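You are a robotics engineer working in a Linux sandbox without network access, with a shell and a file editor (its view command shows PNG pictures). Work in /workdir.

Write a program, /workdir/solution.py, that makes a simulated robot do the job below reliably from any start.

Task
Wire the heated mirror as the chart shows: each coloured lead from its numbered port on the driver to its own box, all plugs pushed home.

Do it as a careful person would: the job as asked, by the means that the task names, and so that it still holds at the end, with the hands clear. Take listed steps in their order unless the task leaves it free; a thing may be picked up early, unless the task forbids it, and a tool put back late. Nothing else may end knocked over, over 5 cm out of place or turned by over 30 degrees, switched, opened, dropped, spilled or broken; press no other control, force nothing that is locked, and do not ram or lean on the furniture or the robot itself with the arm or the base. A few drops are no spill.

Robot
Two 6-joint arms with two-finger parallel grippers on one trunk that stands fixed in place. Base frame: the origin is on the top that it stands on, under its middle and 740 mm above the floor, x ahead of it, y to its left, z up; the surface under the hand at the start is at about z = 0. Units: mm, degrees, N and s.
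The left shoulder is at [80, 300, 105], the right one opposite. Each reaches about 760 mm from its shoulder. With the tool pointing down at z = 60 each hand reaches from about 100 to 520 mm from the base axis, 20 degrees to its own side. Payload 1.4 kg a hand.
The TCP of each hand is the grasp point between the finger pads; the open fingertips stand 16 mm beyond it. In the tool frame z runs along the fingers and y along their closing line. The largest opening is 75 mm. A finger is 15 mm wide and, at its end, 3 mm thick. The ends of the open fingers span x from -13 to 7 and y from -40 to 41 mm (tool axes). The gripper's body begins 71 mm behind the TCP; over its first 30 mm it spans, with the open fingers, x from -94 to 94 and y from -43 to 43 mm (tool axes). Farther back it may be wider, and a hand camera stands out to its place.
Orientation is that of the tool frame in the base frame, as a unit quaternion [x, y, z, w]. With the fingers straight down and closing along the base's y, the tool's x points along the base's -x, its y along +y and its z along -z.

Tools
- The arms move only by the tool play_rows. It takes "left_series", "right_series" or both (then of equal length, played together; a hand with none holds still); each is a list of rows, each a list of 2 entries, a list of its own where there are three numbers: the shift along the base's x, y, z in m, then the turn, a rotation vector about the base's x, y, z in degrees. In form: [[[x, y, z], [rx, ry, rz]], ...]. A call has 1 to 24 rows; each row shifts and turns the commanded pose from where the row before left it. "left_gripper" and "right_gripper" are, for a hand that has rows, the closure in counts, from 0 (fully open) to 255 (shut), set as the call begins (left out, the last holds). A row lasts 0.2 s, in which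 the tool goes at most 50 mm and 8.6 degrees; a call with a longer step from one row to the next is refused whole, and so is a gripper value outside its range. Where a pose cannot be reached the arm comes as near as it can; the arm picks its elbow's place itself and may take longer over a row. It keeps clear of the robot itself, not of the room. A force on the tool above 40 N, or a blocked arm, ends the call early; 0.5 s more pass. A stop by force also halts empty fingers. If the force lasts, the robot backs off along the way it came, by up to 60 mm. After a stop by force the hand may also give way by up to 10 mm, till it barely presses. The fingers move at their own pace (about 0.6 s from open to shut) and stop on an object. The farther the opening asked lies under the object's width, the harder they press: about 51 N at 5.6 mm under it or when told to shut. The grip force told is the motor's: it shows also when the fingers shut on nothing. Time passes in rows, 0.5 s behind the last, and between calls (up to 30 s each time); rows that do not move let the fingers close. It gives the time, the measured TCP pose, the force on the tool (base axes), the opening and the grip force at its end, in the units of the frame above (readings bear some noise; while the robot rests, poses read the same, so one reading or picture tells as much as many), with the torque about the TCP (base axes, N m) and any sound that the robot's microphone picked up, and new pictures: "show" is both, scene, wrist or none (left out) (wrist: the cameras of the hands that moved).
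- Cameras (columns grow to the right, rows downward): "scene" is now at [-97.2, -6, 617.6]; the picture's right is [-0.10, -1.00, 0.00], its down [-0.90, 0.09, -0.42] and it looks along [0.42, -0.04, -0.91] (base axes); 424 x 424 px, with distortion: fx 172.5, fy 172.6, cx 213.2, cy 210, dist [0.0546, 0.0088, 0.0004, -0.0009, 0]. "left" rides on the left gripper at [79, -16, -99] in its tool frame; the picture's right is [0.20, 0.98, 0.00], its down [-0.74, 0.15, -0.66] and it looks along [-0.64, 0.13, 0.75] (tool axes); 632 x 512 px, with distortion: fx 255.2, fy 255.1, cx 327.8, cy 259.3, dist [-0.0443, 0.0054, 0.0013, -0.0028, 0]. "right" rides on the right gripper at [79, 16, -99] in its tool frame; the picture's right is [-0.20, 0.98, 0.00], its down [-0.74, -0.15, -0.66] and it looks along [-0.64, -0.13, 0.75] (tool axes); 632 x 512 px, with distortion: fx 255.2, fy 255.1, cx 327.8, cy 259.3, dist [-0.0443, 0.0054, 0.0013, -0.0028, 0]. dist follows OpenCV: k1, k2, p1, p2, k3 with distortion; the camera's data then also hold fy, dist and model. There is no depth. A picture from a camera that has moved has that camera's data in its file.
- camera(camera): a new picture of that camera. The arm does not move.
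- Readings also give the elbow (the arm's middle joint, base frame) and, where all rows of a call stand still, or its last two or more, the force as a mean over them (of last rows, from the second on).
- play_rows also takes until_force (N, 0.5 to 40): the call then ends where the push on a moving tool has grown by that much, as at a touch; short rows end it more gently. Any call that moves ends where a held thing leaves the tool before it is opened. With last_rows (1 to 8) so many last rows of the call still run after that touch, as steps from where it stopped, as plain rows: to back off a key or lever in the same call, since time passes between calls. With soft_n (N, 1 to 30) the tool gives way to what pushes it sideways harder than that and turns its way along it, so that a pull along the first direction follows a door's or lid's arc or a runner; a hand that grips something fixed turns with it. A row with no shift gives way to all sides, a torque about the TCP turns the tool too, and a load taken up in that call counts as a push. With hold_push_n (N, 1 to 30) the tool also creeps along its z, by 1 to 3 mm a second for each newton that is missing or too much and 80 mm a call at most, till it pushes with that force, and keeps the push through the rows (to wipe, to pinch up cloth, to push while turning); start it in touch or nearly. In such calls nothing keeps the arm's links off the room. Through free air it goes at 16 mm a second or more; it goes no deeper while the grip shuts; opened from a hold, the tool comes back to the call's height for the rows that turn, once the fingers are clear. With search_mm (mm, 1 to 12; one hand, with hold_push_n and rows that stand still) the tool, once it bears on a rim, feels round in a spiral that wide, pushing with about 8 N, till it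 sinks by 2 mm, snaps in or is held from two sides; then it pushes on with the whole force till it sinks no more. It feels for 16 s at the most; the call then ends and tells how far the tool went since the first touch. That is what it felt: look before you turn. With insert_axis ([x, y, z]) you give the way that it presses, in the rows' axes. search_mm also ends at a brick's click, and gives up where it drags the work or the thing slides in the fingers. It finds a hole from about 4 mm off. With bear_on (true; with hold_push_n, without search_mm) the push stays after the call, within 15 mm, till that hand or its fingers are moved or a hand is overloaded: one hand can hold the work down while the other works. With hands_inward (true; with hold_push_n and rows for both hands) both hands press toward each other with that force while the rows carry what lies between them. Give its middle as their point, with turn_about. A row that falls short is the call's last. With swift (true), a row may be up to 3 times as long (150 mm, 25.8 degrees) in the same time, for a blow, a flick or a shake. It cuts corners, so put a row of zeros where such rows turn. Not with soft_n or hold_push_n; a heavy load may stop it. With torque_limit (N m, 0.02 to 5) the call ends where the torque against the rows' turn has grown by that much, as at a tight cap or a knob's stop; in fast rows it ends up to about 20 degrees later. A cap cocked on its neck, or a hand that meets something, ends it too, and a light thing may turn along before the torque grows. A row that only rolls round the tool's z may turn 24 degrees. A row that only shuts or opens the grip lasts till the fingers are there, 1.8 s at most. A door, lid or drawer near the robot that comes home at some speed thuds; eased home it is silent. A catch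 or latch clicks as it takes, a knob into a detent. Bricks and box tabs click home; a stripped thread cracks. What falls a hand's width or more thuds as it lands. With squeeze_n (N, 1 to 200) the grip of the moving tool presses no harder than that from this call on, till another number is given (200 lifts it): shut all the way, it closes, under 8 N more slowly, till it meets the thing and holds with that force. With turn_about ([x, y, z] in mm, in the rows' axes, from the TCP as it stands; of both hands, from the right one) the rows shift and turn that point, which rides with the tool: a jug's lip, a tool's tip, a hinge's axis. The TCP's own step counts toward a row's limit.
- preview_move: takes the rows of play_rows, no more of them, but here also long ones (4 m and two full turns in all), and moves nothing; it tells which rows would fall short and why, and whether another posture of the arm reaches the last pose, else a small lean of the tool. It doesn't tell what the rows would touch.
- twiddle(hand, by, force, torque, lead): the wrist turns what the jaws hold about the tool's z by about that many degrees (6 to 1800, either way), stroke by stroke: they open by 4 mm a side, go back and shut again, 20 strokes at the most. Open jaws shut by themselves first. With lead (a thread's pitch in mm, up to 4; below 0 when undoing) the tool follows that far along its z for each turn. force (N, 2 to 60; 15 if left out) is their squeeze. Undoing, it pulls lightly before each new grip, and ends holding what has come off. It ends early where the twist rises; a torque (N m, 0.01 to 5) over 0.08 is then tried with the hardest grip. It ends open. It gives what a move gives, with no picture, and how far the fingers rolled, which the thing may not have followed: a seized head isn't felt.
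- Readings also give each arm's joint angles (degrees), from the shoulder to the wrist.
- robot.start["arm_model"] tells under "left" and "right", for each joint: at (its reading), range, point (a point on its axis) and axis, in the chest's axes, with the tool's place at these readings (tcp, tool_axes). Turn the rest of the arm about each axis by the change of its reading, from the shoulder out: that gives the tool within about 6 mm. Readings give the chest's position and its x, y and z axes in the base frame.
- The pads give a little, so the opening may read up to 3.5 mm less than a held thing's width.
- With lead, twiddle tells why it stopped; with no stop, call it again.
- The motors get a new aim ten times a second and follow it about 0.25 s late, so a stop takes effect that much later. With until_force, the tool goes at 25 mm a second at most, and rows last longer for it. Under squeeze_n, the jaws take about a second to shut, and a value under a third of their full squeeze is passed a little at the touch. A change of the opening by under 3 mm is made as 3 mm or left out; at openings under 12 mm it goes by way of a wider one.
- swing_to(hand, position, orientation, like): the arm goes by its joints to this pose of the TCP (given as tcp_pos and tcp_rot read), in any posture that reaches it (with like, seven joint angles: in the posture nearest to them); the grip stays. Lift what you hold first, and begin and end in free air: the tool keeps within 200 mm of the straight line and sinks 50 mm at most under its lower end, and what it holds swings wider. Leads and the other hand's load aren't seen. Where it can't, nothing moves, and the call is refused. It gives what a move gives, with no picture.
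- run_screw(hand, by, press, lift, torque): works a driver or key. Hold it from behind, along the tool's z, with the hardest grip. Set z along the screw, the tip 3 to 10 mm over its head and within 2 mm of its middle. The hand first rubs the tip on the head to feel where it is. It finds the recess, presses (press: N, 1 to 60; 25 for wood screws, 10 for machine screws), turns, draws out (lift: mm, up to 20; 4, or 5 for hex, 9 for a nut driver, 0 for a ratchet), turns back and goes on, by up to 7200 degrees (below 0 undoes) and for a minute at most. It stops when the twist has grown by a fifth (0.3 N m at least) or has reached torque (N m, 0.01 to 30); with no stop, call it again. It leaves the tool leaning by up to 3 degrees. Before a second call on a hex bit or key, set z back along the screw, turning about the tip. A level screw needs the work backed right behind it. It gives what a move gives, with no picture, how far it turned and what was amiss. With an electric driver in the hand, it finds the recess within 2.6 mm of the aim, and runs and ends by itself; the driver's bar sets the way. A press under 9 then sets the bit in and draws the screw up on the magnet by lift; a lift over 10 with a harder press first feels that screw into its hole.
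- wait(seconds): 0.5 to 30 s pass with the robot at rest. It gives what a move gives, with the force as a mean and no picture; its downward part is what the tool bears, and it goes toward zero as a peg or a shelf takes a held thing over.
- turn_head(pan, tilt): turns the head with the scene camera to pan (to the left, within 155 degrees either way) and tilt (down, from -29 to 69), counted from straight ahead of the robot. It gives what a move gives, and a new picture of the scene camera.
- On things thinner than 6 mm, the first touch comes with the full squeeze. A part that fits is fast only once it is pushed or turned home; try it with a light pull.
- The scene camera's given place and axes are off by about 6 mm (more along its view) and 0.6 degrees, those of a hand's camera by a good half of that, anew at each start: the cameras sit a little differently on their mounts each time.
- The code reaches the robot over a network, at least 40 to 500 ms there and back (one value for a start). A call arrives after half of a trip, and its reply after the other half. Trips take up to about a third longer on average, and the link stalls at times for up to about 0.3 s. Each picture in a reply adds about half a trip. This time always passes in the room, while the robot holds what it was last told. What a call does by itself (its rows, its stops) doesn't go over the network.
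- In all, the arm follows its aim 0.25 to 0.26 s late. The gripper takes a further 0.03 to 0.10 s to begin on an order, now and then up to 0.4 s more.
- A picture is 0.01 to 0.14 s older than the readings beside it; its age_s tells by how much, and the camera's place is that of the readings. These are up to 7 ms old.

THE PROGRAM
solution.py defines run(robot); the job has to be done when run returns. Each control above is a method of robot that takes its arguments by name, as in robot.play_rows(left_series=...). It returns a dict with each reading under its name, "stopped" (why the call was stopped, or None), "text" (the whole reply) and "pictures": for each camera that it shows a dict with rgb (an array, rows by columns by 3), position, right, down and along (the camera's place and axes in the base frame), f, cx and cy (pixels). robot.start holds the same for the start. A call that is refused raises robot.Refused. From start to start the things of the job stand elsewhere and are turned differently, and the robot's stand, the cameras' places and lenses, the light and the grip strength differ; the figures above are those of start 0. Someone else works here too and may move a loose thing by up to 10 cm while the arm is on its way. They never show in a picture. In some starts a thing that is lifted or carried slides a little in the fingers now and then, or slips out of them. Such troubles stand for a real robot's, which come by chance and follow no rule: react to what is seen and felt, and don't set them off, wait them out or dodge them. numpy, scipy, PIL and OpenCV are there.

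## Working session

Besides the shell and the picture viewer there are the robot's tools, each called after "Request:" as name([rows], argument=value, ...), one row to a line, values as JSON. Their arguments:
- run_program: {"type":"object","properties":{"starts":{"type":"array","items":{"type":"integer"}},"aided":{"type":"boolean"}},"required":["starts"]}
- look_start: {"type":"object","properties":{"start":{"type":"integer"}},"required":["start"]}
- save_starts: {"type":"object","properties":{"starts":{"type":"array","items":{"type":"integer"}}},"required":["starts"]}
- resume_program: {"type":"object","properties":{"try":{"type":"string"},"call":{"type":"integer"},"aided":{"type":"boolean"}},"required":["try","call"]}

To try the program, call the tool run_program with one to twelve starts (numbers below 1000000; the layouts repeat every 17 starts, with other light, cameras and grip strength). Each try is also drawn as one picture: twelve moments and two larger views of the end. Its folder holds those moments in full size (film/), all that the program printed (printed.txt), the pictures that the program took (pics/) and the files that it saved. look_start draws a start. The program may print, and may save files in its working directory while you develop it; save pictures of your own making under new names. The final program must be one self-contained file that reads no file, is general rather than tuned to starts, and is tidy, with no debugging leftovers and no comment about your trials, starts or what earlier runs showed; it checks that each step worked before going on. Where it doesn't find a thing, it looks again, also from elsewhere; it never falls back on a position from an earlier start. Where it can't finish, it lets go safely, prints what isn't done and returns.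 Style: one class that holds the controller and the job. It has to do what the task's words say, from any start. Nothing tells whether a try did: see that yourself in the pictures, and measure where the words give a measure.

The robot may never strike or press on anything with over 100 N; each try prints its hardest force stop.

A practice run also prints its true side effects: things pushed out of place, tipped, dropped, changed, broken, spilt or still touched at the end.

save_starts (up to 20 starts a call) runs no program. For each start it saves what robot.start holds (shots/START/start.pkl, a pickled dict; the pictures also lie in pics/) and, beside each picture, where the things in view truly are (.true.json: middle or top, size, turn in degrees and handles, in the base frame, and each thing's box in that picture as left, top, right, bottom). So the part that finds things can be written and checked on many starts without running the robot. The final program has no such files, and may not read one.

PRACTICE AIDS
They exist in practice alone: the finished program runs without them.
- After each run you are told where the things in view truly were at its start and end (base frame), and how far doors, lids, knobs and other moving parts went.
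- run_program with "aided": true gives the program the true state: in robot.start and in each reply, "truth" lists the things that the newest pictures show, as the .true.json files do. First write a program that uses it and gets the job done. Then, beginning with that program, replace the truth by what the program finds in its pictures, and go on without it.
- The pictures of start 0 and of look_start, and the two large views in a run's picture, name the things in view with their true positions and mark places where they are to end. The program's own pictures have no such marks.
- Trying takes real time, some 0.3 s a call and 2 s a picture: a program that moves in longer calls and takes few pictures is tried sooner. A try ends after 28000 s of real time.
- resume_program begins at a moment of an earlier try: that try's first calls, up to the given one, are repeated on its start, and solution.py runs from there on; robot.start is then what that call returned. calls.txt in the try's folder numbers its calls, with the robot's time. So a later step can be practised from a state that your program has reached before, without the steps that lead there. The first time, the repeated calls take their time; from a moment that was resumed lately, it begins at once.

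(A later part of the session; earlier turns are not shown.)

```bash
cd /workdir && cat part_a.py | head -520
```

```text
"""Wires the heated mirror as its chart shows.

Each plug is carried onto the mirror, laid down and taken again until a hand holds it the right way round
for its socket. The hand's camera then measures the mirror and the held plug and steers the pin into the hole.
Units: mm, degrees, N. Poses are 4 x 4 matrices.
"""
from itertools import product
from types import SimpleNamespace

import cv2
import numpy as np
from numpy.linalg import inv, norm
from scipy.optimize import linear_sum_assignment
from scipy.sparse.csgraph import connected_components, dijkstra
from scipy.spatial import ConvexHull, cKDTree
from scipy.spatial.transform import Rotation

# The mirror in its own frame: origin on the table under its middle, x toward the driver, z up.
GLASS_Z, BOX_TOP, BOARD_Z = 12.0, 53.0, 8.0
GLASS_HALF = (139.0, 199.0)
PAD = (-110.0, 20.0, 100.0)
TRACE_FIRST, TRACE_PITCH, TRACE_WIDTH, TRACE_TURN = 6.7, 12.97, 3.75, 87.85
BOXES = np.array([[[77.8, -90, GLASS_Z], [123.5, 90, 53]],
                  [[80, 132, GLASS_Z], [116, 178, 53]], [[80, -178, GLASS_Z], [116, -132, 53]],
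                  [[-107, 129.5, GLASS_Z], [-63, 179, 53]], [[-107, -179, GLASS_Z], [-63, -129.5, 53]]])
SOCKET_Z = 33.0
# Mouth (x, y), heading of a pin going in, radius of the hole.
SOCKETS = {'1': (77.8, 63, 0, 2.9), '2': (77.8, 21, 0, 2.0), '3': (77.8, -21, 0, 2.9), '4': (77.8, -63, 0, 2.9),
           'LAMP A': (80, 155, 0, 2.9), 'LAMP B': (80, -155, 0, 2.9),
           'HEATER': (-85, 129.5, 90, 2.9), 'SENSOR': (-85, -129.5, -90, 2.0)}

# A plug in its own frame: origin in the middle of its body, x along the pin.
BODY = np.array([14.0, 6.5, 6.5])
PIN_LENGTH = {'yellow': 9.5, 'red': 9.5, 'green': 9.5, 'blue': 13.5}
COLOURS = tuple(PIN_LENGTH)


def frame(rotation=None, place=(0, 0, 0)):
    pose = np.eye(4)
    if rotation is not None:
        pose[:3, :3] = rotation
    pose[:3, 3] = place
    return pose


def shifted(x=0.0, y=0.0, z=0.0):
    return frame(None, (x, y, z))


def turned(x=0.0, y=0.0, z=0.0):
    """The turn with this rotation vector."""
    return frame(cv2.Rodrigues(np.radians([x, y, z]).astype(float))[0])


def spun(axis, angles):
    """Turns about the x (0), y (1) or z (2) axis, for one angle or a stack of them."""
    first, second = (axis + 1) % 3, (axis + 2) % 3
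    poses = np.tile(np.eye(4), (*np.shape(angles), 1, 1))
    poses[..., first, first] = poses[..., second, second] = np.cos(np.radians(angles))
    poses[..., second, first] = np.sin(np.radians(angles))
    poses[..., first, second] = -poses[..., second, first]
    return poses


def flat_pose(x, y, z, heading):
    return shifted(x, y, z) @ turned(z=heading)


def turn_of(pose):
    return Rotation.from_matrix(pose[:3, :3]).as_rotvec(degrees=True)


def heading_of(vector):
    return np.degrees(np.arctan2(vector[1], vector[0]))


def wrapped(angle):
    return (angle + 180) % 360 - 180


def moved(pose, points):
    return np.asarray(points, float) @ pose[:3, :3].T + pose[:3, 3]


def points_of(poses, points):
    """Points given in each of a stack of poses."""
    return np.einsum('...ij,kj->...ki', poses[..., :3, :3], np.array(points, float)) + poses[..., None, :3, 3]


def unrolled(pose):
    """The pose turned about its x axis till its y axis lies level."""
    return flat_pose(*pose[:3, 3], heading_of(pose[:, 0])) @ turned(y=-np.degrees(np.arcsin(pose[2, 0])))


def socket_pose(name):
    x, y, heading, _ = SOCKETS[name]
    return flat_pose(x, y, SOCKET_Z, heading)


def box_corners(low, high):
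    return np.array(list(product(*zip(low, high))), float)


def hidden(solids, points, eye):
    """Which points the convex solids, each given by its faces' equations, hide from eye."""
    covered = np.zeros(len(points), bool)
    for faces in solids:
        outside, rate = points @ faces[:, :3].T + faces[:, 3], (eye - points) @ faces[:, :3].T
        crossing = -outside / np.where(np.abs(rate) < 1e-9, 1e-9, rate)
        enter, leave = np.where(rate < 0, crossing, 0).max(1), np.where(rate < 0, 1, crossing).min(1)
        covered |= leave > np.maximum(enter, 0)
    return covered


# ---------------------------------------------------------------- arms

SIDES = {'left': 1, 'right': -1}
UPPER_ARM, FOREARM, FOREARM_BEND, WRIST_LINK = 264.0, 252.2, 13.76, 74.0
WRIST_TO_TCP = np.array([44.0, 0.0, 166.2])
JOINT_STIFFNESS = np.array([70.0, 70, 70, 11.5, 11.5, 11.5])  # N m per radian
JOINT_LIMITS = np.array([[-130, -80, 35, -88, -80, -118], [130, 110, 170, 88, 80, 118]])
# The room that the robot keeps round its hand, as balls in the tool's frame: x, y, z, radius.
HAND_BALLS = np.array([(0, 0, -10, 25), (-20, 0, -90, 50)] + [(x, side * y, z, radius) for x, y, z, radius in (
    (8, 42, 34, 12), (-50, 67, -54, 12), (-110, 46, -90, 15), (9, 56, -76, 14), (90, 33, -91, 14), (-84, 77, -156, 18))
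    for side in (1, -1)], float)
BALL_RADII = np.r_[HAND_BALLS[:, 3], 37, 40, 30, 30, 35, 80]
BASE_RADIUS = 60.0


def arm_base(hand):
    return np.array([60.0, 300.0 * SIDES[hand], 105.0])


def links_of(hand, joints):
    """The poses of the elbow, the wrist and the tool, for one set of joint angles or a stack of them."""
    heading, shoulder, bend, pitch, swing, roll = np.moveaxis(joints, -1, 0)
    elbow = shifted(*arm_base(hand)) @ spun(2, heading) @ shifted(20) @ spun(1, shoulder) @ shifted(z=UPPER_ARM)
    wrist = elbow @ spun(1, bend - FOREARM_BEND) @ shifted(z=FOREARM) @ spun(1, pitch + FOREARM_BEND - 90)
    tool = wrist @ shifted(WRIST_LINK) @ spun(2, swing) @ spun(0, -roll) @ spun(1, 90) @ shifted(*WRIST_TO_TCP)
    return elbow, wrist, tool


def tool_pose(hand, joints):
    return links_of(hand, joints)[2]


def joints_for(hand, poses):
    """The inverse of tool_pose, for one pose or a stack of them."""
    axes = np.moveaxis(poses[..., :3, :3], (-2, -1), (0, 1))
    x, y, z = np.moveaxis(poses[..., :3, 3] - poses[..., :3, :3] @ WRIST_TO_TCP - arm_base(hand), -1, 0)
    heading = np.arctan2(y, x)
    out = np.cos(heading) * axes[0] + np.sin(heading) * axes[1]
    across = np.cos(heading) * axes[1] - np.sin(heading) * axes[0]
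    swing, dip = np.arcsin(np.clip(across[2], -1, 1)), np.arctan2(-axes[2, 2], out[2])
    along = np.cos(dip) * out[1] - np.sin(dip) * axes[2, 1]
    roll = np.arctan2(-np.sin(dip) * out[1] - np.cos(dip) * axes[2, 1],
                      np.cos(swing) * across[1] - np.sin(swing) * along)
    reach, rise = np.hypot(x, y) - 20 - WRIST_LINK * np.cos(dip), z + WRIST_LINK * np.sin(dip)
    span = np.hypot(reach, rise)
    lift = np.arccos(np.clip((UPPER_ARM ** 2 + span ** 2 - FOREARM ** 2) / (2 * UPPER_ARM * span), -1, 1))
    bend = np.arccos(np.clip((span ** 2 - UPPER_ARM ** 2 - FOREARM ** 2) / (2 * UPPER_ARM * FOREARM), -1, 1))
    shoulder, elbow = np.arctan2(reach, rise) - lift, bend + np.radians(FOREARM_BEND)
    return np.degrees(np.stack([heading, shoulder, elbow, dip - shoulder - elbow + np.pi / 2, swing, roll], -1))


def loaded(hand, joints, point, force):
    """The joints' aims at which the soft arm stays as it is and puts a pure force on a point of the tool."""
    nudged = joints[..., None, :] + np.r_[np.zeros((1, 6)), np.eye(6) / 10]
    places = points_of(tool_pose(hand, nudged), [point])[..., 0, :]
    levers = (places[..., 1:, :] - places[..., :1, :]) / np.radians(0.1) / 1000
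    return joints + np.degrees((levers * force[..., None, :]).sum(-1) / JOINT_STIFFNESS)


def room_in(joints):
    """How many degrees each joint keeps from its limits."""
    return np.minimum(joints - JOINT_LIMITS[0], JOINT_LIMITS[1] - joints)


def arm_balls(hand, joints):
    """The centres of the balls round the hand and the forearm. BALL_RADII go with them."""
    elbow, wrist, tool = links_of(hand, joints)
    forearm = np.linspace(wrist[..., :3, 3], elbow[..., :3, 3], 5, axis=-2)
    return np.concatenate([points_of(tool, HAND_BALLS[:, :3]), points_of(wrist, [(37, 0, 0)]), forearm], -2)


def base_clearance(hand, tools):
    """How far the hand keeps from its own arm's base at these poses."""
    balls = points_of(tools, HAND_BALLS[:, :3]) - arm_base(hand)
    balls[..., 2] = np.maximum(balls[..., 2], 0)
    return (norm(balls, axis=-1) - HAND_BALLS[:, 3]).min(-1) - BASE_RADIUS


# ---------------------------------------------------------------- pictures

def make_view(picture):
    """A picture with its lens and its read pose, white-balanced."""
    rgb = cv2.GaussianBlur(picture['rgb'].astype(np.float32), (0, 0), 0.6) + 4
    some = rgb[::4, ::4].reshape(-1, 3)
    some = some[(some[:, 1] > 70) & (some.max(1) < 245)]
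    chroma = np.log(some / some[:, 1:2])
    grey = np.array([0.08, 0, -0.12])
    for width in (0.16, 0.1):
        near = norm(chroma - grey, axis=1) < width
        if near.sum() > 200:
            grey = np.median(chroma[near], axis=0)
    axes = Rotation.from_matrix(np.array([picture['right'], picture['down'], picture['along']]).T).as_matrix()
    return SimpleNamespace(rgb=rgb / np.exp(grey).astype(np.float32), pose=frame(axes, picture['position']),
                           f=np.array([picture['f'], picture.get('fy', picture['f'])]),
                           c=np.array([picture['cx'], picture['cy']]),
                           dist=np.array(picture.get('dist', np.zeros(5)), float), masks={}, blinds=[])


def project(view, points):
    """Pixels of points given in the camera's frame."""
    depth = np.maximum(points[..., 2], 1e-3)
    x, y = points[..., 0] / depth, points[..., 1] / depth
    r = np.minimum(x * x + y * y, 5)
    k1, k2, p1, p2, k3 = view.dist
    gain = 1 + r * (k1 + r * (k2 + r * k3))
    bent = [x * gain + 2 * p1 * x * y + p2 * (r + 2 * x * x), y * gain + p1 * (r + 2 * y * y) + 2 * p2 * x * y]
    return np.clip(np.stack(bent, -1) * view.f + view.c, -3000, 3000)


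def rays_of(view, camera, pixels):
    matrix = np.array([[view.f[0], 0, view.c[0]], [0, view.f[1], view.c[1]], [0, 0, 1]])
    flat = cv2.undistortPoints(np.array(pixels, float).reshape(-1, 1, 2), matrix, view.dist).reshape(-1, 2)
    return np.c_[flat, np.ones(len(flat))] @ camera[:3, :3].T


def on_plane(view, camera, pixels, height):
    """Where the rays of these pixels meet a level plane; nan for rays that do not go down."""
    rays = rays_of(view, camera, pixels)
    drop = np.where(rays[:, 2] < -0.15, rays[:, 2], np.nan)
    return camera[:3, 3] + rays * ((height - camera[2, 3]) / drop)[:, None]


def sample(image, pixels, outside=0.0):
    pixels = np.asarray(pixels, np.float32)
    grid = pixels if pixels.ndim == 3 else pixels[None]
    values = cv2.remap(image, grid[..., 0], grid[..., 1], cv2.INTER_LINEAR, borderValue=(outside,) * 3)
    return values if pixels.ndim == 3 else values[0]


def colour_mask(view, colour):
    """How much each pixel has a lead's colour, 0 to 1. Grey, wood and copper give 0."""
    if colour not in view.masks:
        a, b = np.log(view.rgb[..., 0] / view.rgb[..., 1]), np.log(view.rgb[..., 2] / view.rgb[..., 1])
        off_wood = 0.8 * a + 0.6 * b
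        amount = {'red': np.minimum(off_wood / 0.7, (0.35 - b) / 0.2),
                  'green': np.minimum(-a / 0.55, (0.15 - b) / 0.45),
                  'yellow': np.minimum(-off_wood / 0.38, (a + 0.25) / 0.25),
                  'blue': np.minimum(b / 0.45, (0.1 - a) / 0.35)}[colour]
        lit = np.clip((view.rgb.max(2) - 22) / 20, 0, 1)
        view.masks[colour] = np.clip((amount - 0.15) / 0.7, 0, 1) * lit
    return view.masks[colour]


def colour_strength(view, colour):
    """A lead's colour as a linear mix of the channels, so that its edges lie true whatever is behind them."""
    mix = {'red': (0.46, -1, 0.54), 'blue': (-0.4, -0.6, 1)}.get(colour, (-0.46, 1, -0.54))
    return np.maximum(view.rgb @ np.array(mix, np.float32), 0)


# ---------------------------------------------------------------- fitting outlines to pictures
# An outline has a row for each edge sample: point, direction of the edge, direction in which the image
# rises across it, and the image's channel.

def edge_samples(start, end, rising, channel, count):
    start, end = np.array(start, float), np.array(end, float)
    along = (end - start) / norm(end - start)
    return [[*(start + part * (end - start)), *along, *rising, channel] for part in (np.arange(count) + 0.5) / count]


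def rounded_box_outline(low, high, fillet, eye, spacing):
    """The silhouette of a box with rounded edges as seen from eye."""
    low, high = np.array(low) + fillet, np.array(high) - fillet
    parts = []
    for axis in range(3):
        first, second = (axis + 1) % 3, (axis + 2) % 3
        count = int(np.ceil((high[axis] - low[axis]) / spacing))
        for a, b in ((-1, -1), (-1, 1), (1, -1), (1, 1)):
            points = np.zeros((count, 3))
            points[:, axis] = low[axis] + (np.arange(count) + 0.5) / count * (high[axis] - low[axis])
            points[:, first], points[:, second] = (high if a > 0 else low)[first], (high if b > 0 else low)[second]
            out = np.zeros(3)
            out[first], out[second] = eye[second] - points[0, second], points[0, first] - eye[first]
            out *= np.sign(out[first] * a + out[second] * b) / (norm(out) + 1e-9)
            if min(out[first] * a, out[second] * b) > 0:
                parts.append(np.c_[points + fillet * out, np.tile([*np.eye(3)[axis], *-out, 0], (count, 1))])
    return np.concatenate(parts) if parts else np.zeros((0, 10))


def find_edges(view, image, outline, pose, reach):
    """Seeks each sample's edge within reach pixels. Gives the points, their pixels, normals and weights."""
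    seen = moved(pose, outline[:, :3])
    pixels = project(view, seen)
    along = project(view, seen + outline[:, 3:6] @ pose[:3, :3].T) - pixels
    rising = project(view, seen + outline[:, 6:9] @ pose[:3, :3].T) - pixels
    normals = along[:, ::-1] * [-1, 1] / (norm(along, axis=1)[:, None] + 1e-9)
    spread = (normals * rising).sum(1)
    inside = ((pixels > 4) & (pixels < np.array(image.shape[1::-1]) - 5)).all(1)
    use = inside & (seen[:, 2] > 30) & (np.abs(spread) > 0.12)
    if not use.any():
        return np.zeros((0, 3)), np.zeros((0, 2)), np.zeros((0, 2)), np.zeros(0)
    pixels, normals = pixels[use], normals[use] * np.sign(spread[use])[:, None]
    steps = np.arange(-reach - 1.5, reach + 1.6, 0.5)
    rows = np.arange(len(pixels))
    profile = sample(image, pixels[:, None] + steps[None, :, None] * normals[:, None])
    if profile.ndim == 3:
        profile = profile[rows, :, outline[use, 9].astype(int)]
    slope = profile[:, 4:] - profile[:, :-4]
    before, middle, after, steps = slope[:, :-2], slope[:, 1:-1], slope[:, 2:], steps[3:-3]
    peaks = np.where((middle >= before) & (middle > after), middle, 0)
    best = (np.minimum(peaks, 0.3) * np.exp(-0.5 * (steps / reach) ** 2)).argmax(1)
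    a, b, c = before[rows, best], middle[rows, best], after[rows, best]
    offset = steps[best] + 0.5 * np.clip(0.5 * (a - c) / np.minimum(a - 2 * b + c, -1e-6), -1, 1)
    weights = np.clip((peaks[rows, best] - 0.04) / 0.12, 0, 1)
    return outline[use, :3], pixels + offset[:, None] * normals, normals, weights


def fit_outline(view, image, outline, pose, reaches, doubt, anchor=None):
    """Moves a thing's pose in the camera's frame till its outline lies on the image's edges.

    doubt is how far (three shifts, three turns, in the thing's axes) it may lie from anchor.
    Gives the pose, its covariance, the number of samples that fit and their share of those in view.
    """
    anchor = pose if anchor is None else anchor
    stiffness = 1 / np.r_[doubt[:3], np.radians(doubt[3:])] ** 2
    for reach in reaches:
        points, pixels, normals, weights = find_edges(view, image, outline, pose, reach)
        if len(points) < 6:
            return SimpleNamespace(pose=pose, covariance=np.diag(1 / stiffness), good=0.0, share=0.0)
        for _ in range(2):
            seen = moved(pose, points)
            miss = ((project(view, seen) - pixels) * normals).sum(1)
            scaled = normals * view.f / seen[:, 2:]
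            pull = np.c_[scaled, -(scaled * seen[:, :2]).sum(1) / seen[:, 2]] @ pose[:3, :3]
            jacobian = np.c_[pull, np.cross(points, pull)]
            trust = weights / (1 + (miss / (0.5 * reach)) ** 2) ** 2 / (0.35 * reach) ** 2
            off = inv(anchor) @ pose
            off = np.r_[off[:3, 3], cv2.Rodrigues(off[:3, :3])[0].ravel()]
            step = -np.linalg.solve(jacobian.T @ (jacobian * trust[:, None]) + np.diag(stiffness),
                                    jacobian.T @ (trust * miss) + stiffness * off)
            pose = pose @ frame(cv2.Rodrigues(step[3:])[0], step[:3])
    fitting = weights * np.exp(-0.5 * miss ** 2)
    return SimpleNamespace(pose=pose, covariance=inv(jacobian.T @ (jacobian * fitting[:, None]) + np.diag(stiffness)),
                           good=fitting.sum(), share=fitting.sum() / max(len(points), 12))


# ---------------------------------------------------------------- the gripper
# A finger in the tool's frame, with y counted outward from its pad.

FINGER_OUTLINE = np.array([(-29.8, 0.6, -15), (-17.1, -0.2, 0), (-7.4, 0, 11), (-4.3, 0, 14.1), (2.1, 0, 14.8),
                           (6.1, 2.5, 12.9), (6.4, 4.6, 0), (6.5, 6.8, -13), (6.9, 13.6, -30)])
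FINGER_WAIST = [(-29, 0.2, -13), (-29, 7.5, -13), (10, 0.2, -13), (10, 7.5, -13)]
FINGER_PARTS = [np.array(FINGER_WAIST + [(-6, 0.2, 16.5), (-6, 3, 16.5), (6.5, 0.2, 16), (6.5, 3, 16)]),
                np.array(FINGER_WAIST + [(-50, 0.2, -60), (-50, 27, -60), (12, 0.2, -60), (12, 27, -60)])]
GRIPPER_BODY = box_corners((-200, -46, -200), (12, 46, -64))
FINGERTIP = np.array([-1.0, 0.0, 16.0])


def gripper_solids(tool, gap):
    parts = [(part + [0, gap / 2, 0]) * [1, side, 1] for part in FINGER_PARTS for side in (1, -1)]
    return [ConvexHull(moved(tool, part)).equations for part in parts + [GRIPPER_BODY]]


def fit_fingers(view, guess, gap):
    """Fits the tool's pose in its camera's frame to the open fingers."""
    rows = []
    for side in (1, -1):
        points = (FINGER_OUTLINE + [0, gap / 2, 0]) * [1, side, 1]
        risings = [(-1, -side, 0.3)] * 3 + [(0, 0, 1)] + [(0, side, 0.2)] * 4
        for start, end, rising, count in zip(points, points[1:], risings, (10, 10, 5, 3, 3, 8, 6, 10)):
            rows += edge_samples(start, end, rising, 0, count)
    image, doubt = 0.7 * np.log(view.rgb.max(2) + 10), np.array([4, 4, 4, 0.35, 0.35, 0.35])
    fits = [fit_outline(view, image, np.array(rows), guess @ shifted(*offset), (9, 6, 4, 3, 2), doubt, guess)
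            for offset in np.r_[np.zeros((1, 3)), 4 * np.eye(3), -4 * np.eye(3)]]
    return max(fits, key=lambda fit: fit.good)


# ---------------------------------------------------------------- the mirror

def mirror_markings():
    """The pad's border and traces, the holes and the glass's rim. Channel 0 is brightness, 1 is orangeness."""
    near, far, half = PAD
    z, w = GLASS_Z, TRACE_WIDTH / 2
    rows = edge_samples((far, -half, z), (far, half, z), (-1, 0, 0), 0, 30)
    rows += edge_samples((near, -half, z), (near, half, z), (1, 0, 0), 0, 30)
    for side in (1, -1):
        rows += edge_samples((near, side * half, z), (far, side * half, z), (0, -side, 0), 0, 26)
        rim_x, rim_y = side * GLASS_HALF[0], side * GLASS_HALF[1]
        rows += edge_samples((rim_x, -190, z), (rim_x, 190, z), (side, 0, 0), 1, 20)
        rows += edge_samples((-130, rim_y, z + 2), (130, rim_y, z + 2), (0, side, 0), 1, 14)
        for index in range(9):
            x = TRACE_FIRST - index * TRACE_PITCH
            rows += edge_samples((x + side * w, -82, z), (x + side * w, 82, z), (-side, 0, 0), 1, 12)
            y = TRACE_TURN * (1 if index % 2 else -1) + side * w
            if index < 8:
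                rows += edge_samples((x - 3, y, z), (x - TRACE_PITCH + 3, y, z), (0, -side, 0), 1, 2)
    for name, (_, _, _, radius) in SOCKETS.items():
        pose = socket_pose(name)
        for angle in np.arange(8) * np.pi / 4:
            out = pose[:3, :3] @ [0, np.cos(angle), np.sin(angle)]
            rows.append([*(pose[:3, 3] + radius * out), *np.cross(pose[:3, 0], out), *out, 0])
    return np.array(rows)


MARKINGS = mirror_markings()
BOX_SOLIDS = [ConvexHull(box_corners(low + 1.2, high - 1.2)).equations for low, high in BOXES]


def mirror_outline(view, pose):
    eye = inv(pose)[:3, 3]
    boxes = np.concatenate([rounded_box_outline(low - [0, 0, 8], high, 3.0, eye, 12) for low, high in BOXES])
    outline = np.r_[MARKINGS, boxes[boxes[:, 2] > GLASS_Z + 3]]
    points = outline[:, :3]
    return outline[~hidden(BOX_SOLIDS, points, eye) & ~hidden(view.blinds, moved(pose, points), np.zeros(3))]


def mirror_image(view):
    red, blue = view.rgb[..., 0], view.rgb[..., 2]
    return np.dstack([np.log(view.rgb.mean(2) + 4), 2.5 * (red - blue) / (red + blue + 8)])


def fit_mirror(view, guess, spread):
    """Fits the mirror's pose in the camera's frame, sought up to spread mm round the guess."""
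    image, outline, doubt = mirror_image(view), mirror_outline(view, guess), np.array([25, 25, 15, 5, 5, 5])
    offsets = np.arange(-spread, spread + 0.1, 6.5)
    starts = [guess @ shifted(x, y) for x in offsets for y in offsets if x or y]
    rough = [fit_outline(view, image, outline[::2], start, (8, 5, 3), doubt) for start in starts]
    starts = [guess] + [fit.pose for fit in sorted(rough, key=lambda fit: -fit.good)[:3]]
    fits = [fit_outline(view, image, outline, start, (6, 4, 3, 2), doubt) for start in starts]
    pose = max(fits, key=lambda fit: fit.good).pose
    return fit_outline(view, image, mirror_outline(view, pose), pose, (2, 1.5), doubt)


def spot_mirror(view):
    """The mirror's rough pose in the base frame, from a wide picture, and how well it matches, up to 1."""
    step = 5.0
    x, y = np.meshgrid(np.arange(-150, 760, step), np.arange(-760, 760, step), indexing='ij')
    rgb = sample(view.rgb, project(view, moved(inv(view.pose), np.dstack([x, y, np.full_like(x, GLASS_Z + 5)]))), 90)
    wood = np.clip((rgb[..., 0] - rgb[..., 2]) / (0.25 * (rgb[..., 0] + rgb[..., 2])), 0, 1)
    light = rgb.mean(2) / np.median(rgb.mean(2)[wood > 0.7])
    seen = np.dstack([wood, np.clip(light, 0.6, 1.3) * (1 - wood) + wood]).astype(np.float32)
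    offsets = np.arange(-280, 281, step)
    grid = np.dstack([*np.meshgrid(offsets, offsets, indexing='ij'), np.zeros((len(offsets),) * 2)])
    best = (0.0, None)
    for heading in range(-60, 61, 3):
        u, v, _ = np.moveaxis(moved(turned(z=-heading), grid), -1, 0)
        glass = (np.abs(u) < GLASS_HALF[0]) & (np.abs(v) < GLASS_HALF[1])
        white = (u > PAD[0]) & (u < PAD[1]) & (np.abs(v) < PAD[2])
        for low, high in BOXES:
            white |= (u > low[0]) & (u < high[0] + 20) & (v > low[1]) & (v < high[1])
        near = (np.abs(u) < GLASS_HALF[0] + 30) & (np.abs(v) < GLASS_HALF[1] + 30)
        template = np.dstack([~glass, np.where(white, 1.3, np.where(glass, 0.6, 1.0))]).astype(np.float32)
        template = (template - template[near].mean(0)) * near[..., None]
        match = cv2.matchTemplate(seen, template, cv2.TM_CCORR) / (template ** 2).sum()
        _, score, _, (column, row) = cv2.minMaxLoc(match)
        if score > best[0]:
            best = (score, np.array([x[row, 0] + 280, y[0, column] + 280, heading]))
    return best[1], best[0]


# ---------------------------------------------------------------- plugs

BODY_CORNERS = box_corners(0.4 - BODY, BODY - 0.4)
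ROUND = np.array([[0, np.cos(angle), np.sin(angle)] for angle in np.arange(8) * np.pi / 4])


def taper(start, end, start_radius, end_radius):
    return np.r_[ROUND * start_radius + [start, 0, 0], ROUND * end_radius + [end, 0, 0]]


TAIL = taper(-BODY[0], -BODY[0] - 20, 3.6, 1.9)


def covered(view, pose, solid, pixels, margin):
    """Which pixels lie within margin of a convex solid's picture."""
    hull = cv2.convexHull(project(view, moved(pose, solid)).astype(np.float32))
    return np.array([cv2.pointPolygonTest(hull, (float(u), float(v)), True) > -margin for u, v in pixels], bool)


def plug_outline(view, pose, colour):
    """The silhouette of a plug's body but for what its tail, its pin or the gripper covers."""
    outline = rounded_box_outline(0.45 - BODY, BODY - 0.45, 1.2, inv(pose)[:3, 3], 1.5)
    pixels = project(view, moved(pose, outline[:, :3]))
    unseen = covered(view, pose, TAIL, pixels, 1.0) | hidden(view.blinds, moved(pose, outline[:, :3]), np.zeros(3))
    if inv(pose)[0, 3] > BODY[0]:
        unseen |= covered(view, pose, taper(BODY[0], BODY[0] + PIN_LENGTH[colour], 2.7, 2.7), pixels, 1.0)
    return outline[~unseen]


def fit_plug(view, colour, guess, doubt, reaches=(5, 4, 3, 2, 1.5)):
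    """Fits a plug's pose in the camera's frame."""
    strength = colour_strength(view, colour)
    level = np.median(sample(strength, project(view, moved(guess, BODY_CORNERS * 0.4))))
    image = 0.4 * np.minimum(strength / max(level, 12), 1.5)
    doubt = np.array(doubt, float)
    rough = fit_outline(view, image, plug_outline(view, guess, colour), guess, reaches[:-2], doubt).pose
    return fit_outline(view, image, plug_outline(view, rough, colour), rough, reaches[-2:], doubt, guess)


def plug_likeness(view, colour, pose, slack):
    """How well a plug's shape at this pose matches the colour mask, and the best shift of it in pixels."""
    solids = [project(view, moved(pose, solid)) for solid in (BODY_CORNERS, TAIL)]
    pin = project(view, moved(pose, taper(BODY[0] + 2, BODY[0] + 12, 3, 3)))
    low = np.floor(np.concatenate(solids + [pin]).min(0)) - 4
    size = (np.ceil(np.concatenate(solids + [pin]).max(0)) + 4 - low).astype(int)
    if size.max() > 260:
        return -1.0, np.zeros(2)

    def drawn(points):
        corners = cv2.convexHull(np.round((points - low) * 8).astype(np.int32))
        return cv2.fillConvexPoly(np.zeros(size[::-1], np.uint8), corners, 255, cv2.LINE_8, 3) > 0

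    body, tail = drawn(solids[0]), drawn(solids[1])
    shape = body | tail
    rim = (cv2.dilate(body.astype(np.uint8), np.ones((7, 7))) > 0) | drawn(pin)
    template = (shape - 0.6 * (rim & ~shape)).astype(np.float32)
    patch = cv2.warpAffine(colour_mask(view, colour), np.array([[1, 0, slack - low[0]], [0, 1, slack - low[1]]]),
```

```bash
cd /workdir && sed -n 520,640p part_a.py; cat dev.py
```

```text
    patch = cv2.warpAffine(colour_mask(view, colour), np.array([[1, 0, slack - low[0]], [0, 1, slack - low[1]]]),
                           tuple(int(side) + 2 * slack for side in size))
    match = cv2.matchTemplate(patch, template, cv2.TM_CCORR)
    _, best, _, place = cv2.minMaxLoc(match)
    return (2 * best - shape.sum()) / body.sum(), np.array(place) - slack


def fit_lying(view, colour, guess, ground, doubt):
    """Fits a plug that rests on the ground, where its cord may have tipped it. Poses are in the base frame."""
    eye, pose = view.camera[:3, 3], guess
    for _ in range(3):
        height = ground + BODY[2] + BODY[0] * abs(pose[2, 0])
        pose = frame(unrolled(pose)[:3, :3], eye + (pose[:3, 3] - eye) * (height - eye[2]) / (pose[2, 3] - eye[2]))
        fit = fit_plug(view, colour, inv(view.camera) @ pose, (8, 8, doubt, 2, 6, 15))
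        pose = view.camera @ fit.pose
    return SimpleNamespace(pose=unrolled(pose), share=fit.share, likeness=plug_likeness(view, colour, fit.pose, 1)[0])


def find_plugs(view, colour, grounds):
    """The plugs of a colour that lie in view, best first.

    grounds(view, pixel) lists the heights of what may be under a plug there, each with how far it may be off.
    """
    camera, mask = view.camera, colour_mask(view, colour)
    depth = cv2.GaussianBlur(cv2.distanceTransform((mask > 0.5).astype(np.uint8), cv2.DIST_L2, 5), (0, 0), 1.0)
    rows, columns = np.nonzero((depth >= cv2.dilate(depth, np.ones((5, 5)))) & (depth > 1.8))
    if not len(rows):
        return []
    peaks = np.c_[columns, rows].astype(float)
    places = on_plane(view, camera, peaks, GLASS_Z + 4)
    distances = norm(places - camera[:3, 3], axis=1)
    radii = depth[rows, columns] * moved(inv(camera), places)[:, 2] / view.f[0]
    order = [i for i in np.argsort(distances - 20 * radii) if 3.6 < radii[i] < 16 and distances[i] < 480]
    plugs, tried = [], []
    for index in order:
        if len(tried) >= 10 or any(norm(places[index] - other) < 12 for other in tried):
            continue
        tried.append(places[index])
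        for ground, doubt in grounds(view, peaks[index]):
            place = on_plane(view, camera, peaks[index], ground + BODY[2])[0]
            slack = int(2 + 7 * view.f[0] / distances[index])
            tries = [(*plug_likeness(view, colour, inv(camera) @ flat_pose(*place, heading), slack), heading)
                     for heading in range(0, 360, 12)]
            likeness, offset, heading = max(tries, key=lambda item: item[0])
            if likeness > 0.05:
                place = on_plane(view, camera, peaks[index] + offset, ground + BODY[2])[0]
                plugs.append(fit_lying(view, colour, flat_pose(*place, heading), ground, doubt))
    plugs = sorted((plug for plug in plugs if plug.share > 0.5 and plug.likeness > 0.4),
                   key=lambda plug: -plug.share - plug.likeness)
    return [plug for i, plug in enumerate(plugs) if not any(in_line(view, plug.pose, other.pose) for other in plugs[:i])]


def in_line(view, pose, other):
    """Whether two plugs' places are the same as seen from the camera."""
    eye = view.camera[:3, 3]
    return norm(np.cross(other[:3, 3] - eye, pose[:3, 3] - eye)) < 13 * norm(pose[:3, 3] - eye)


def spot_plugs(view, colour):
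    """Rough places of small blobs of a colour within the arms' reach, from a wide picture, best first."""
    mask = colour_mask(view, colour)
    blobs = cv2.GaussianBlur(mask, (0, 0), 1.3) - 1.5 * cv2.GaussianBlur(mask, (0, 0), 6)
    rows, columns = np.nonzero((blobs >= cv2.dilate(blobs, np.ones((5, 5)))) & (blobs > 0.08))
    order = np.argsort(-blobs[rows, columns])
    places = on_plane(view, view.pose, np.c_[columns, rows][order], 15) if len(order) else []
    return [place[:2] for place in places if -50 < place[0] < 470 and abs(place[1]) < 850]


# ---------------------------------------------------------------- the chart
# It is drawn as a map of the mirror. Where the lines meet its labels, in port spacings to the right and down:

CHART_LABELS = {'LAMP A': (-3.8, 0), '1': (-1.5, 0), '2': (-0.5, 0), '3': (0.5, 0), '4': (1.5, 0), 'LAMP B': (3.8, 0),
                'HEATER': (-2.9, 4.3), 'SENSOR': (2.9, 4.3)}
LINE_TINTS = {'yellow': (0.24, -0.97), 'red': (1.0, 0.0), 'green': (-0.77, -0.64), 'blue': (-0.45, 0.89)}


def drawn_lines(view, colour):
    """The two end pixels of each thin line of a colour on a white ground, longest first."""
    ground = cv2.medianBlur(np.clip(view.rgb, 0, 255).astype(np.uint8), 11).astype(np.float32) + 1
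    white = (ground.min(2) > 0.8 * ground.max(2)) & (ground.min(2) > 60)
    tint = cv2.GaussianBlur(np.log(view.rgb / ground), (0, 0), 0.7)
    tint, shade = tint[..., ::2] - tint[..., 1:2], -tint.min(2)
    amount = tint @ np.array(LINE_TINTS[colour])
    drawn = (amount > 0.05) & (amount > 0.85 * norm(tint, axis=2)) & (shade > 0.08) & (amount > 0.25 * shade)
    points = np.argwhere(drawn & white)[:, ::-1]
    if len(points) < 12:
        return []
    tree = cKDTree(points)
    graph = tree.sparse_distance_matrix(tree, 9.0).tocsr()
    _, labels = connected_components(graph)
    lines = []
    for label in np.nonzero(np.bincount(labels) >= 20)[0]:
        ends = [np.argmax(labels == label)]
        for _ in range(2):
            lengths = np.where(labels == label, dijkstra(graph, indices=ends[-1]), 0)
            ends.append(lengths.argmax())
        lines.append((amount[points[labels == label, 1], points[labels == label, 0]].sum(), points[ends[1:]]))
    return [ends for _, ends in sorted(lines, key=lambda line: -line[0])[:5]]


def read_chart(view):
    """Each colour's port and box, or None if no four lines in the picture fit the chart's labels."""
    names = list(CHART_LABELS)
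    anchors = np.c_[list(CHART_LABELS.values()), np.ones(8)]
    best, wiring = 0.22, None
    for lines in product(*(drawn_lines(view, colour) for colour in COLOURS)):
        rays = rays_of(view, view.pose, np.concatenate(lines))
        ends = -rays[:, 1:] / (rays @ [0.95, 0, -0.3])[:, None]
        order = np.argsort(ends[:, 1])
        order = np.r_[sorted(order[:6], key=lambda i: ends[i, 0]), sorted(order[6:], key=lambda i: ends[i, 0])]
        mapping = np.linalg.lstsq(np.c_[ends[order], np.ones(8)], anchors, rcond=None)[0]
        miss = np.sqrt(((np.c_[ends[order], np.ones(8)] @ mapping - anchors) ** 2).sum(1).mean())
        joined = {colour: sorted(names[i] for i in np.nonzero(order // 2 == index)[0])
                  for index, colour in enumerate(COLOURS)}
        if miss < best and all(port.isdigit() and not box.isdigit() for port, box in joined.values()):
            best, wiring = miss, joined
    return wiring


import pickle, time as _time, traceback
np.set_printoptions(precision=1, suppress=True, linewidth=200)
def p6(T): return np.r_[T[:3,3],Rotation.from_matrix(T[:3,:3]).as_euler('xyz',degrees=True)]
class Dev(MirrorWirer):
    def __init__(s,robot):
        super().__init__(robot); s.n=0; s.looks=[]; s.snaps={}; s.truth=robot.start.get('truth',[]); s.t0=_time.time(); s.ref=np.eye(4); s.npv=0
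    def say(s,*a):
        with open('trace.txt','a') as f: print('%3d %4.0f'%(s.n,s.state['time']),*a,file=f)
    def call(s,name,**k):
        try: o=super().call(name,**k)
        except Setback as e: s.say('REFUSED',e); raise
        s.n+=1
        if o.get('truth'): s.truth=o['truth']
        if o.get('pictures'): s.pic=o['pictures']
        if o.get('stopped'): s.say('STOP',o['stopped'][:160])
        if o.get('heard'): s.say('HEARD',o['heard'])
        odd=[l for l in o.get('text','').split('\n') if l.strip() and not l.startswith(('right_','left_','right joints','left joints','chest','head','time','stop','heard','picture','scene'))]
        if odd and name=='play_rows': s.say('TEXT',str(odd)[:300])
        if name=='preview_move' and 'short' in o['text']: s.say('    preview',re.sub(r'row [\d, ]+\(','(',o['text'].replace('\n',' '))[:110])
        if name=='turn_head': s.looks.append(dict(n=s.n,hand='scene',pic=s.packed('scene')))
        return o
    def packed(s,c):
        pic=dict(s.pic[c]); pic['rgb']=cv2.imencode('.jpg',pic['rgb'],[cv2.IMWRITE_JPEG_QUALITY,97,cv2.IMWRITE_JPEG_SAMPLING_FACTOR,cv2.IMWRITE_JPEG_SAMPLING_FACTOR_444])[1]; return pic
    def true(s,name,near=None):
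        T=[t for t in s.truth if t['name']==name]
        if near is not None: T=sorted(T,key=lambda t:norm(np.array(t['centre'])-near))[:1]
        return [(*map(int,t['centre']),t.get('yaw'),t.get('tilt')) for t in T]
    def look(s,hand,spread=(13,)):
        b=s.tool(hand); v=super().look(hand,spread); s.view=v
        s.say('    look',hand[0],'%d %.2f'%(v.fit.good,v.fit.share) if spread else '-','' if v.registered else 'NOREG','corr',p6(inv(b)@s.tool(hand)),'F',s.state[hand+'_force'],'gap',s.gap(hand))
        s.looks.append(dict(n=s.n,hand=hand,pic=s.packed(hand),camera=v.camera,mirror=s.mirror,tic=s.tool_in_camera[hand],gap=s.gap(hand),reg=v.registered,truth=s.truth,held=dict(vars(s.held)) if s.held else None,seated=dict(s.seated),state={k:x for k,x in s.state.items() if k not in('pictures','truth','text')}))
        return v
    def follow(s,view,colour,expected,within):
        p=super().follow(view,colour,expected,within);s.say('   plug',p6(p),s.true(colour+' plug',p[:3,3])) if p is not None else s.say('LOST',colour,p6(expected),s.true(colour+' plug'));return p
    def seek(s,colour):
        n=s.n;p=super().seek(colour);s.say('  seek',colour,'calls',s.n-n,p6(inv(s.mirror)@p)[[0,1,2,4,5]],s.true(colour+' plug',p[:3,3]));return p
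    def fit_held(s,view):
        f=super().fit_held(view);s.heldtxt='none' if f is None else str(p6(f)[[0,1,2,4]]);return f
    def watch(s,spreads=None):
        p=super().watch(spreads);T=s.true(s.held.colour+' plug',(s.mirror@p)[:3,3]);M=[t for t in s.truth if t['name']=='heated mirror'];tr=''
        if M: s.M=flat_pose(*M[0]['centre'][:2],0,M[0]['yaw']+90)
        if T and hasattr(s,'M'): tr=moved(inv(s.M@s.ref),T[0][:3])
        s.say('   at',p6(inv(s.ref)@p),'true',tr,T[0][4] if T else '','held',s.heldtxt,'' if s.held.secure else 'INSECURE %s'%moved(inv(s.held.pose),FINGERTIP),'' if s.view.registered else 'NOREG');return p
    def advance(s,colour,name):
        s.snaps[s.n]=pickle.dumps({k:v for k,v in vars(s).items() if k in KEEP});s.say('ADVANCE',colour,name);super().advance(colour,name)
    def push(s,force):
        super().push(force);s.say('   push',force,s.sounds)
    def brace(s,name):
        n=s.n;super().brace(name);h=OTHER[s.held.hand];s.say('   braced',h,moved(inv(s.mirror)@s.tool(h),FINGERTIP),'tilt %.0f'%np.degrees(np.arccos(-s.tool(h)[2,2])),'calls',s.n-n)
    def depth_in(s,view,colour,name):
        d=super().depth_in(view,colour,name)
        if d is not None or name in s.seated: s.say('   depth',colour,name,d and round(d,1))
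        return d
    def plan(s,colour,plug,name):
        M=super().plan(colour,plug,name);i=int(np.argmin([m.cost for m in M]));m=M[i]
        s.say(' plan',colour,name,'from',p6(inv(s.mirror)@plug)[[0,1,5]],np.array([x.cost for x in M]),i,('END lean %d'%m.lean) if m.ends else p6(m.spot)[[0,1,5]]);return M
    def lay(s):
        s.ref=s.held.move.spot;s.say('LAY',s.held.colour,s.held.hand,s.held.move.index,p6(s.ref)[[0,1,5]]);super().lay()
    def insert(s,name):
        m=s.held.move;s.ref=seat_of(name)@turned(x=m.lean);s.say('INSERT',s.held.colour,s.held.hand,m.index,name,'lean',m.lean,'mirror',s.estimate[12:],s.true('heated mirror'));r=super().insert(name);s.say('SEATED' if r else 'FAILED',name,s.estimate[12:]);return r
    def recover(s):
        import sys;s.say('SETBACK',sys.exc_info()[1]);s.backs=getattr(s,'backs',0)+1
        if s.backs>MAXBACK or s.n>MAXCALLS: raise RuntimeError('too many setbacks')
        super().recover()
    def save(s):
        s.say('END',len(s.seated),'real %.0f s cpu %.0f'%(_time.time()-s.t0,_time.process_time()));pickle.dump(s.looks,open('looks.pkl','wb'));pickle.dump(s.snaps,open('snaps.pkl','wb'))
import re
KEEP=('estimate','covariance','residual','tool_in_camera','held','wiring','origins','last_seen','failures','seated','cords','order')
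RESUME=None;MAXBACK=4;MAXCALLS=900
def run(robot):
    s=Dev(robot)
    try:
        if RESUME:
            vars(s).update(pickle.loads(pickle.load(open('/workdir/runs/%s/snaps.pkl'%RESUME[0],'rb'))[RESUME[1]]));s.n=RESUME[1];s.finish()
        else: s.run()
    except Exception: s.say('CRASH',traceback.format_exc()[-700:].replace('\n',' | '));print('CRASH',traceback.format_exc()[-80:])
    finally:s.save()
```

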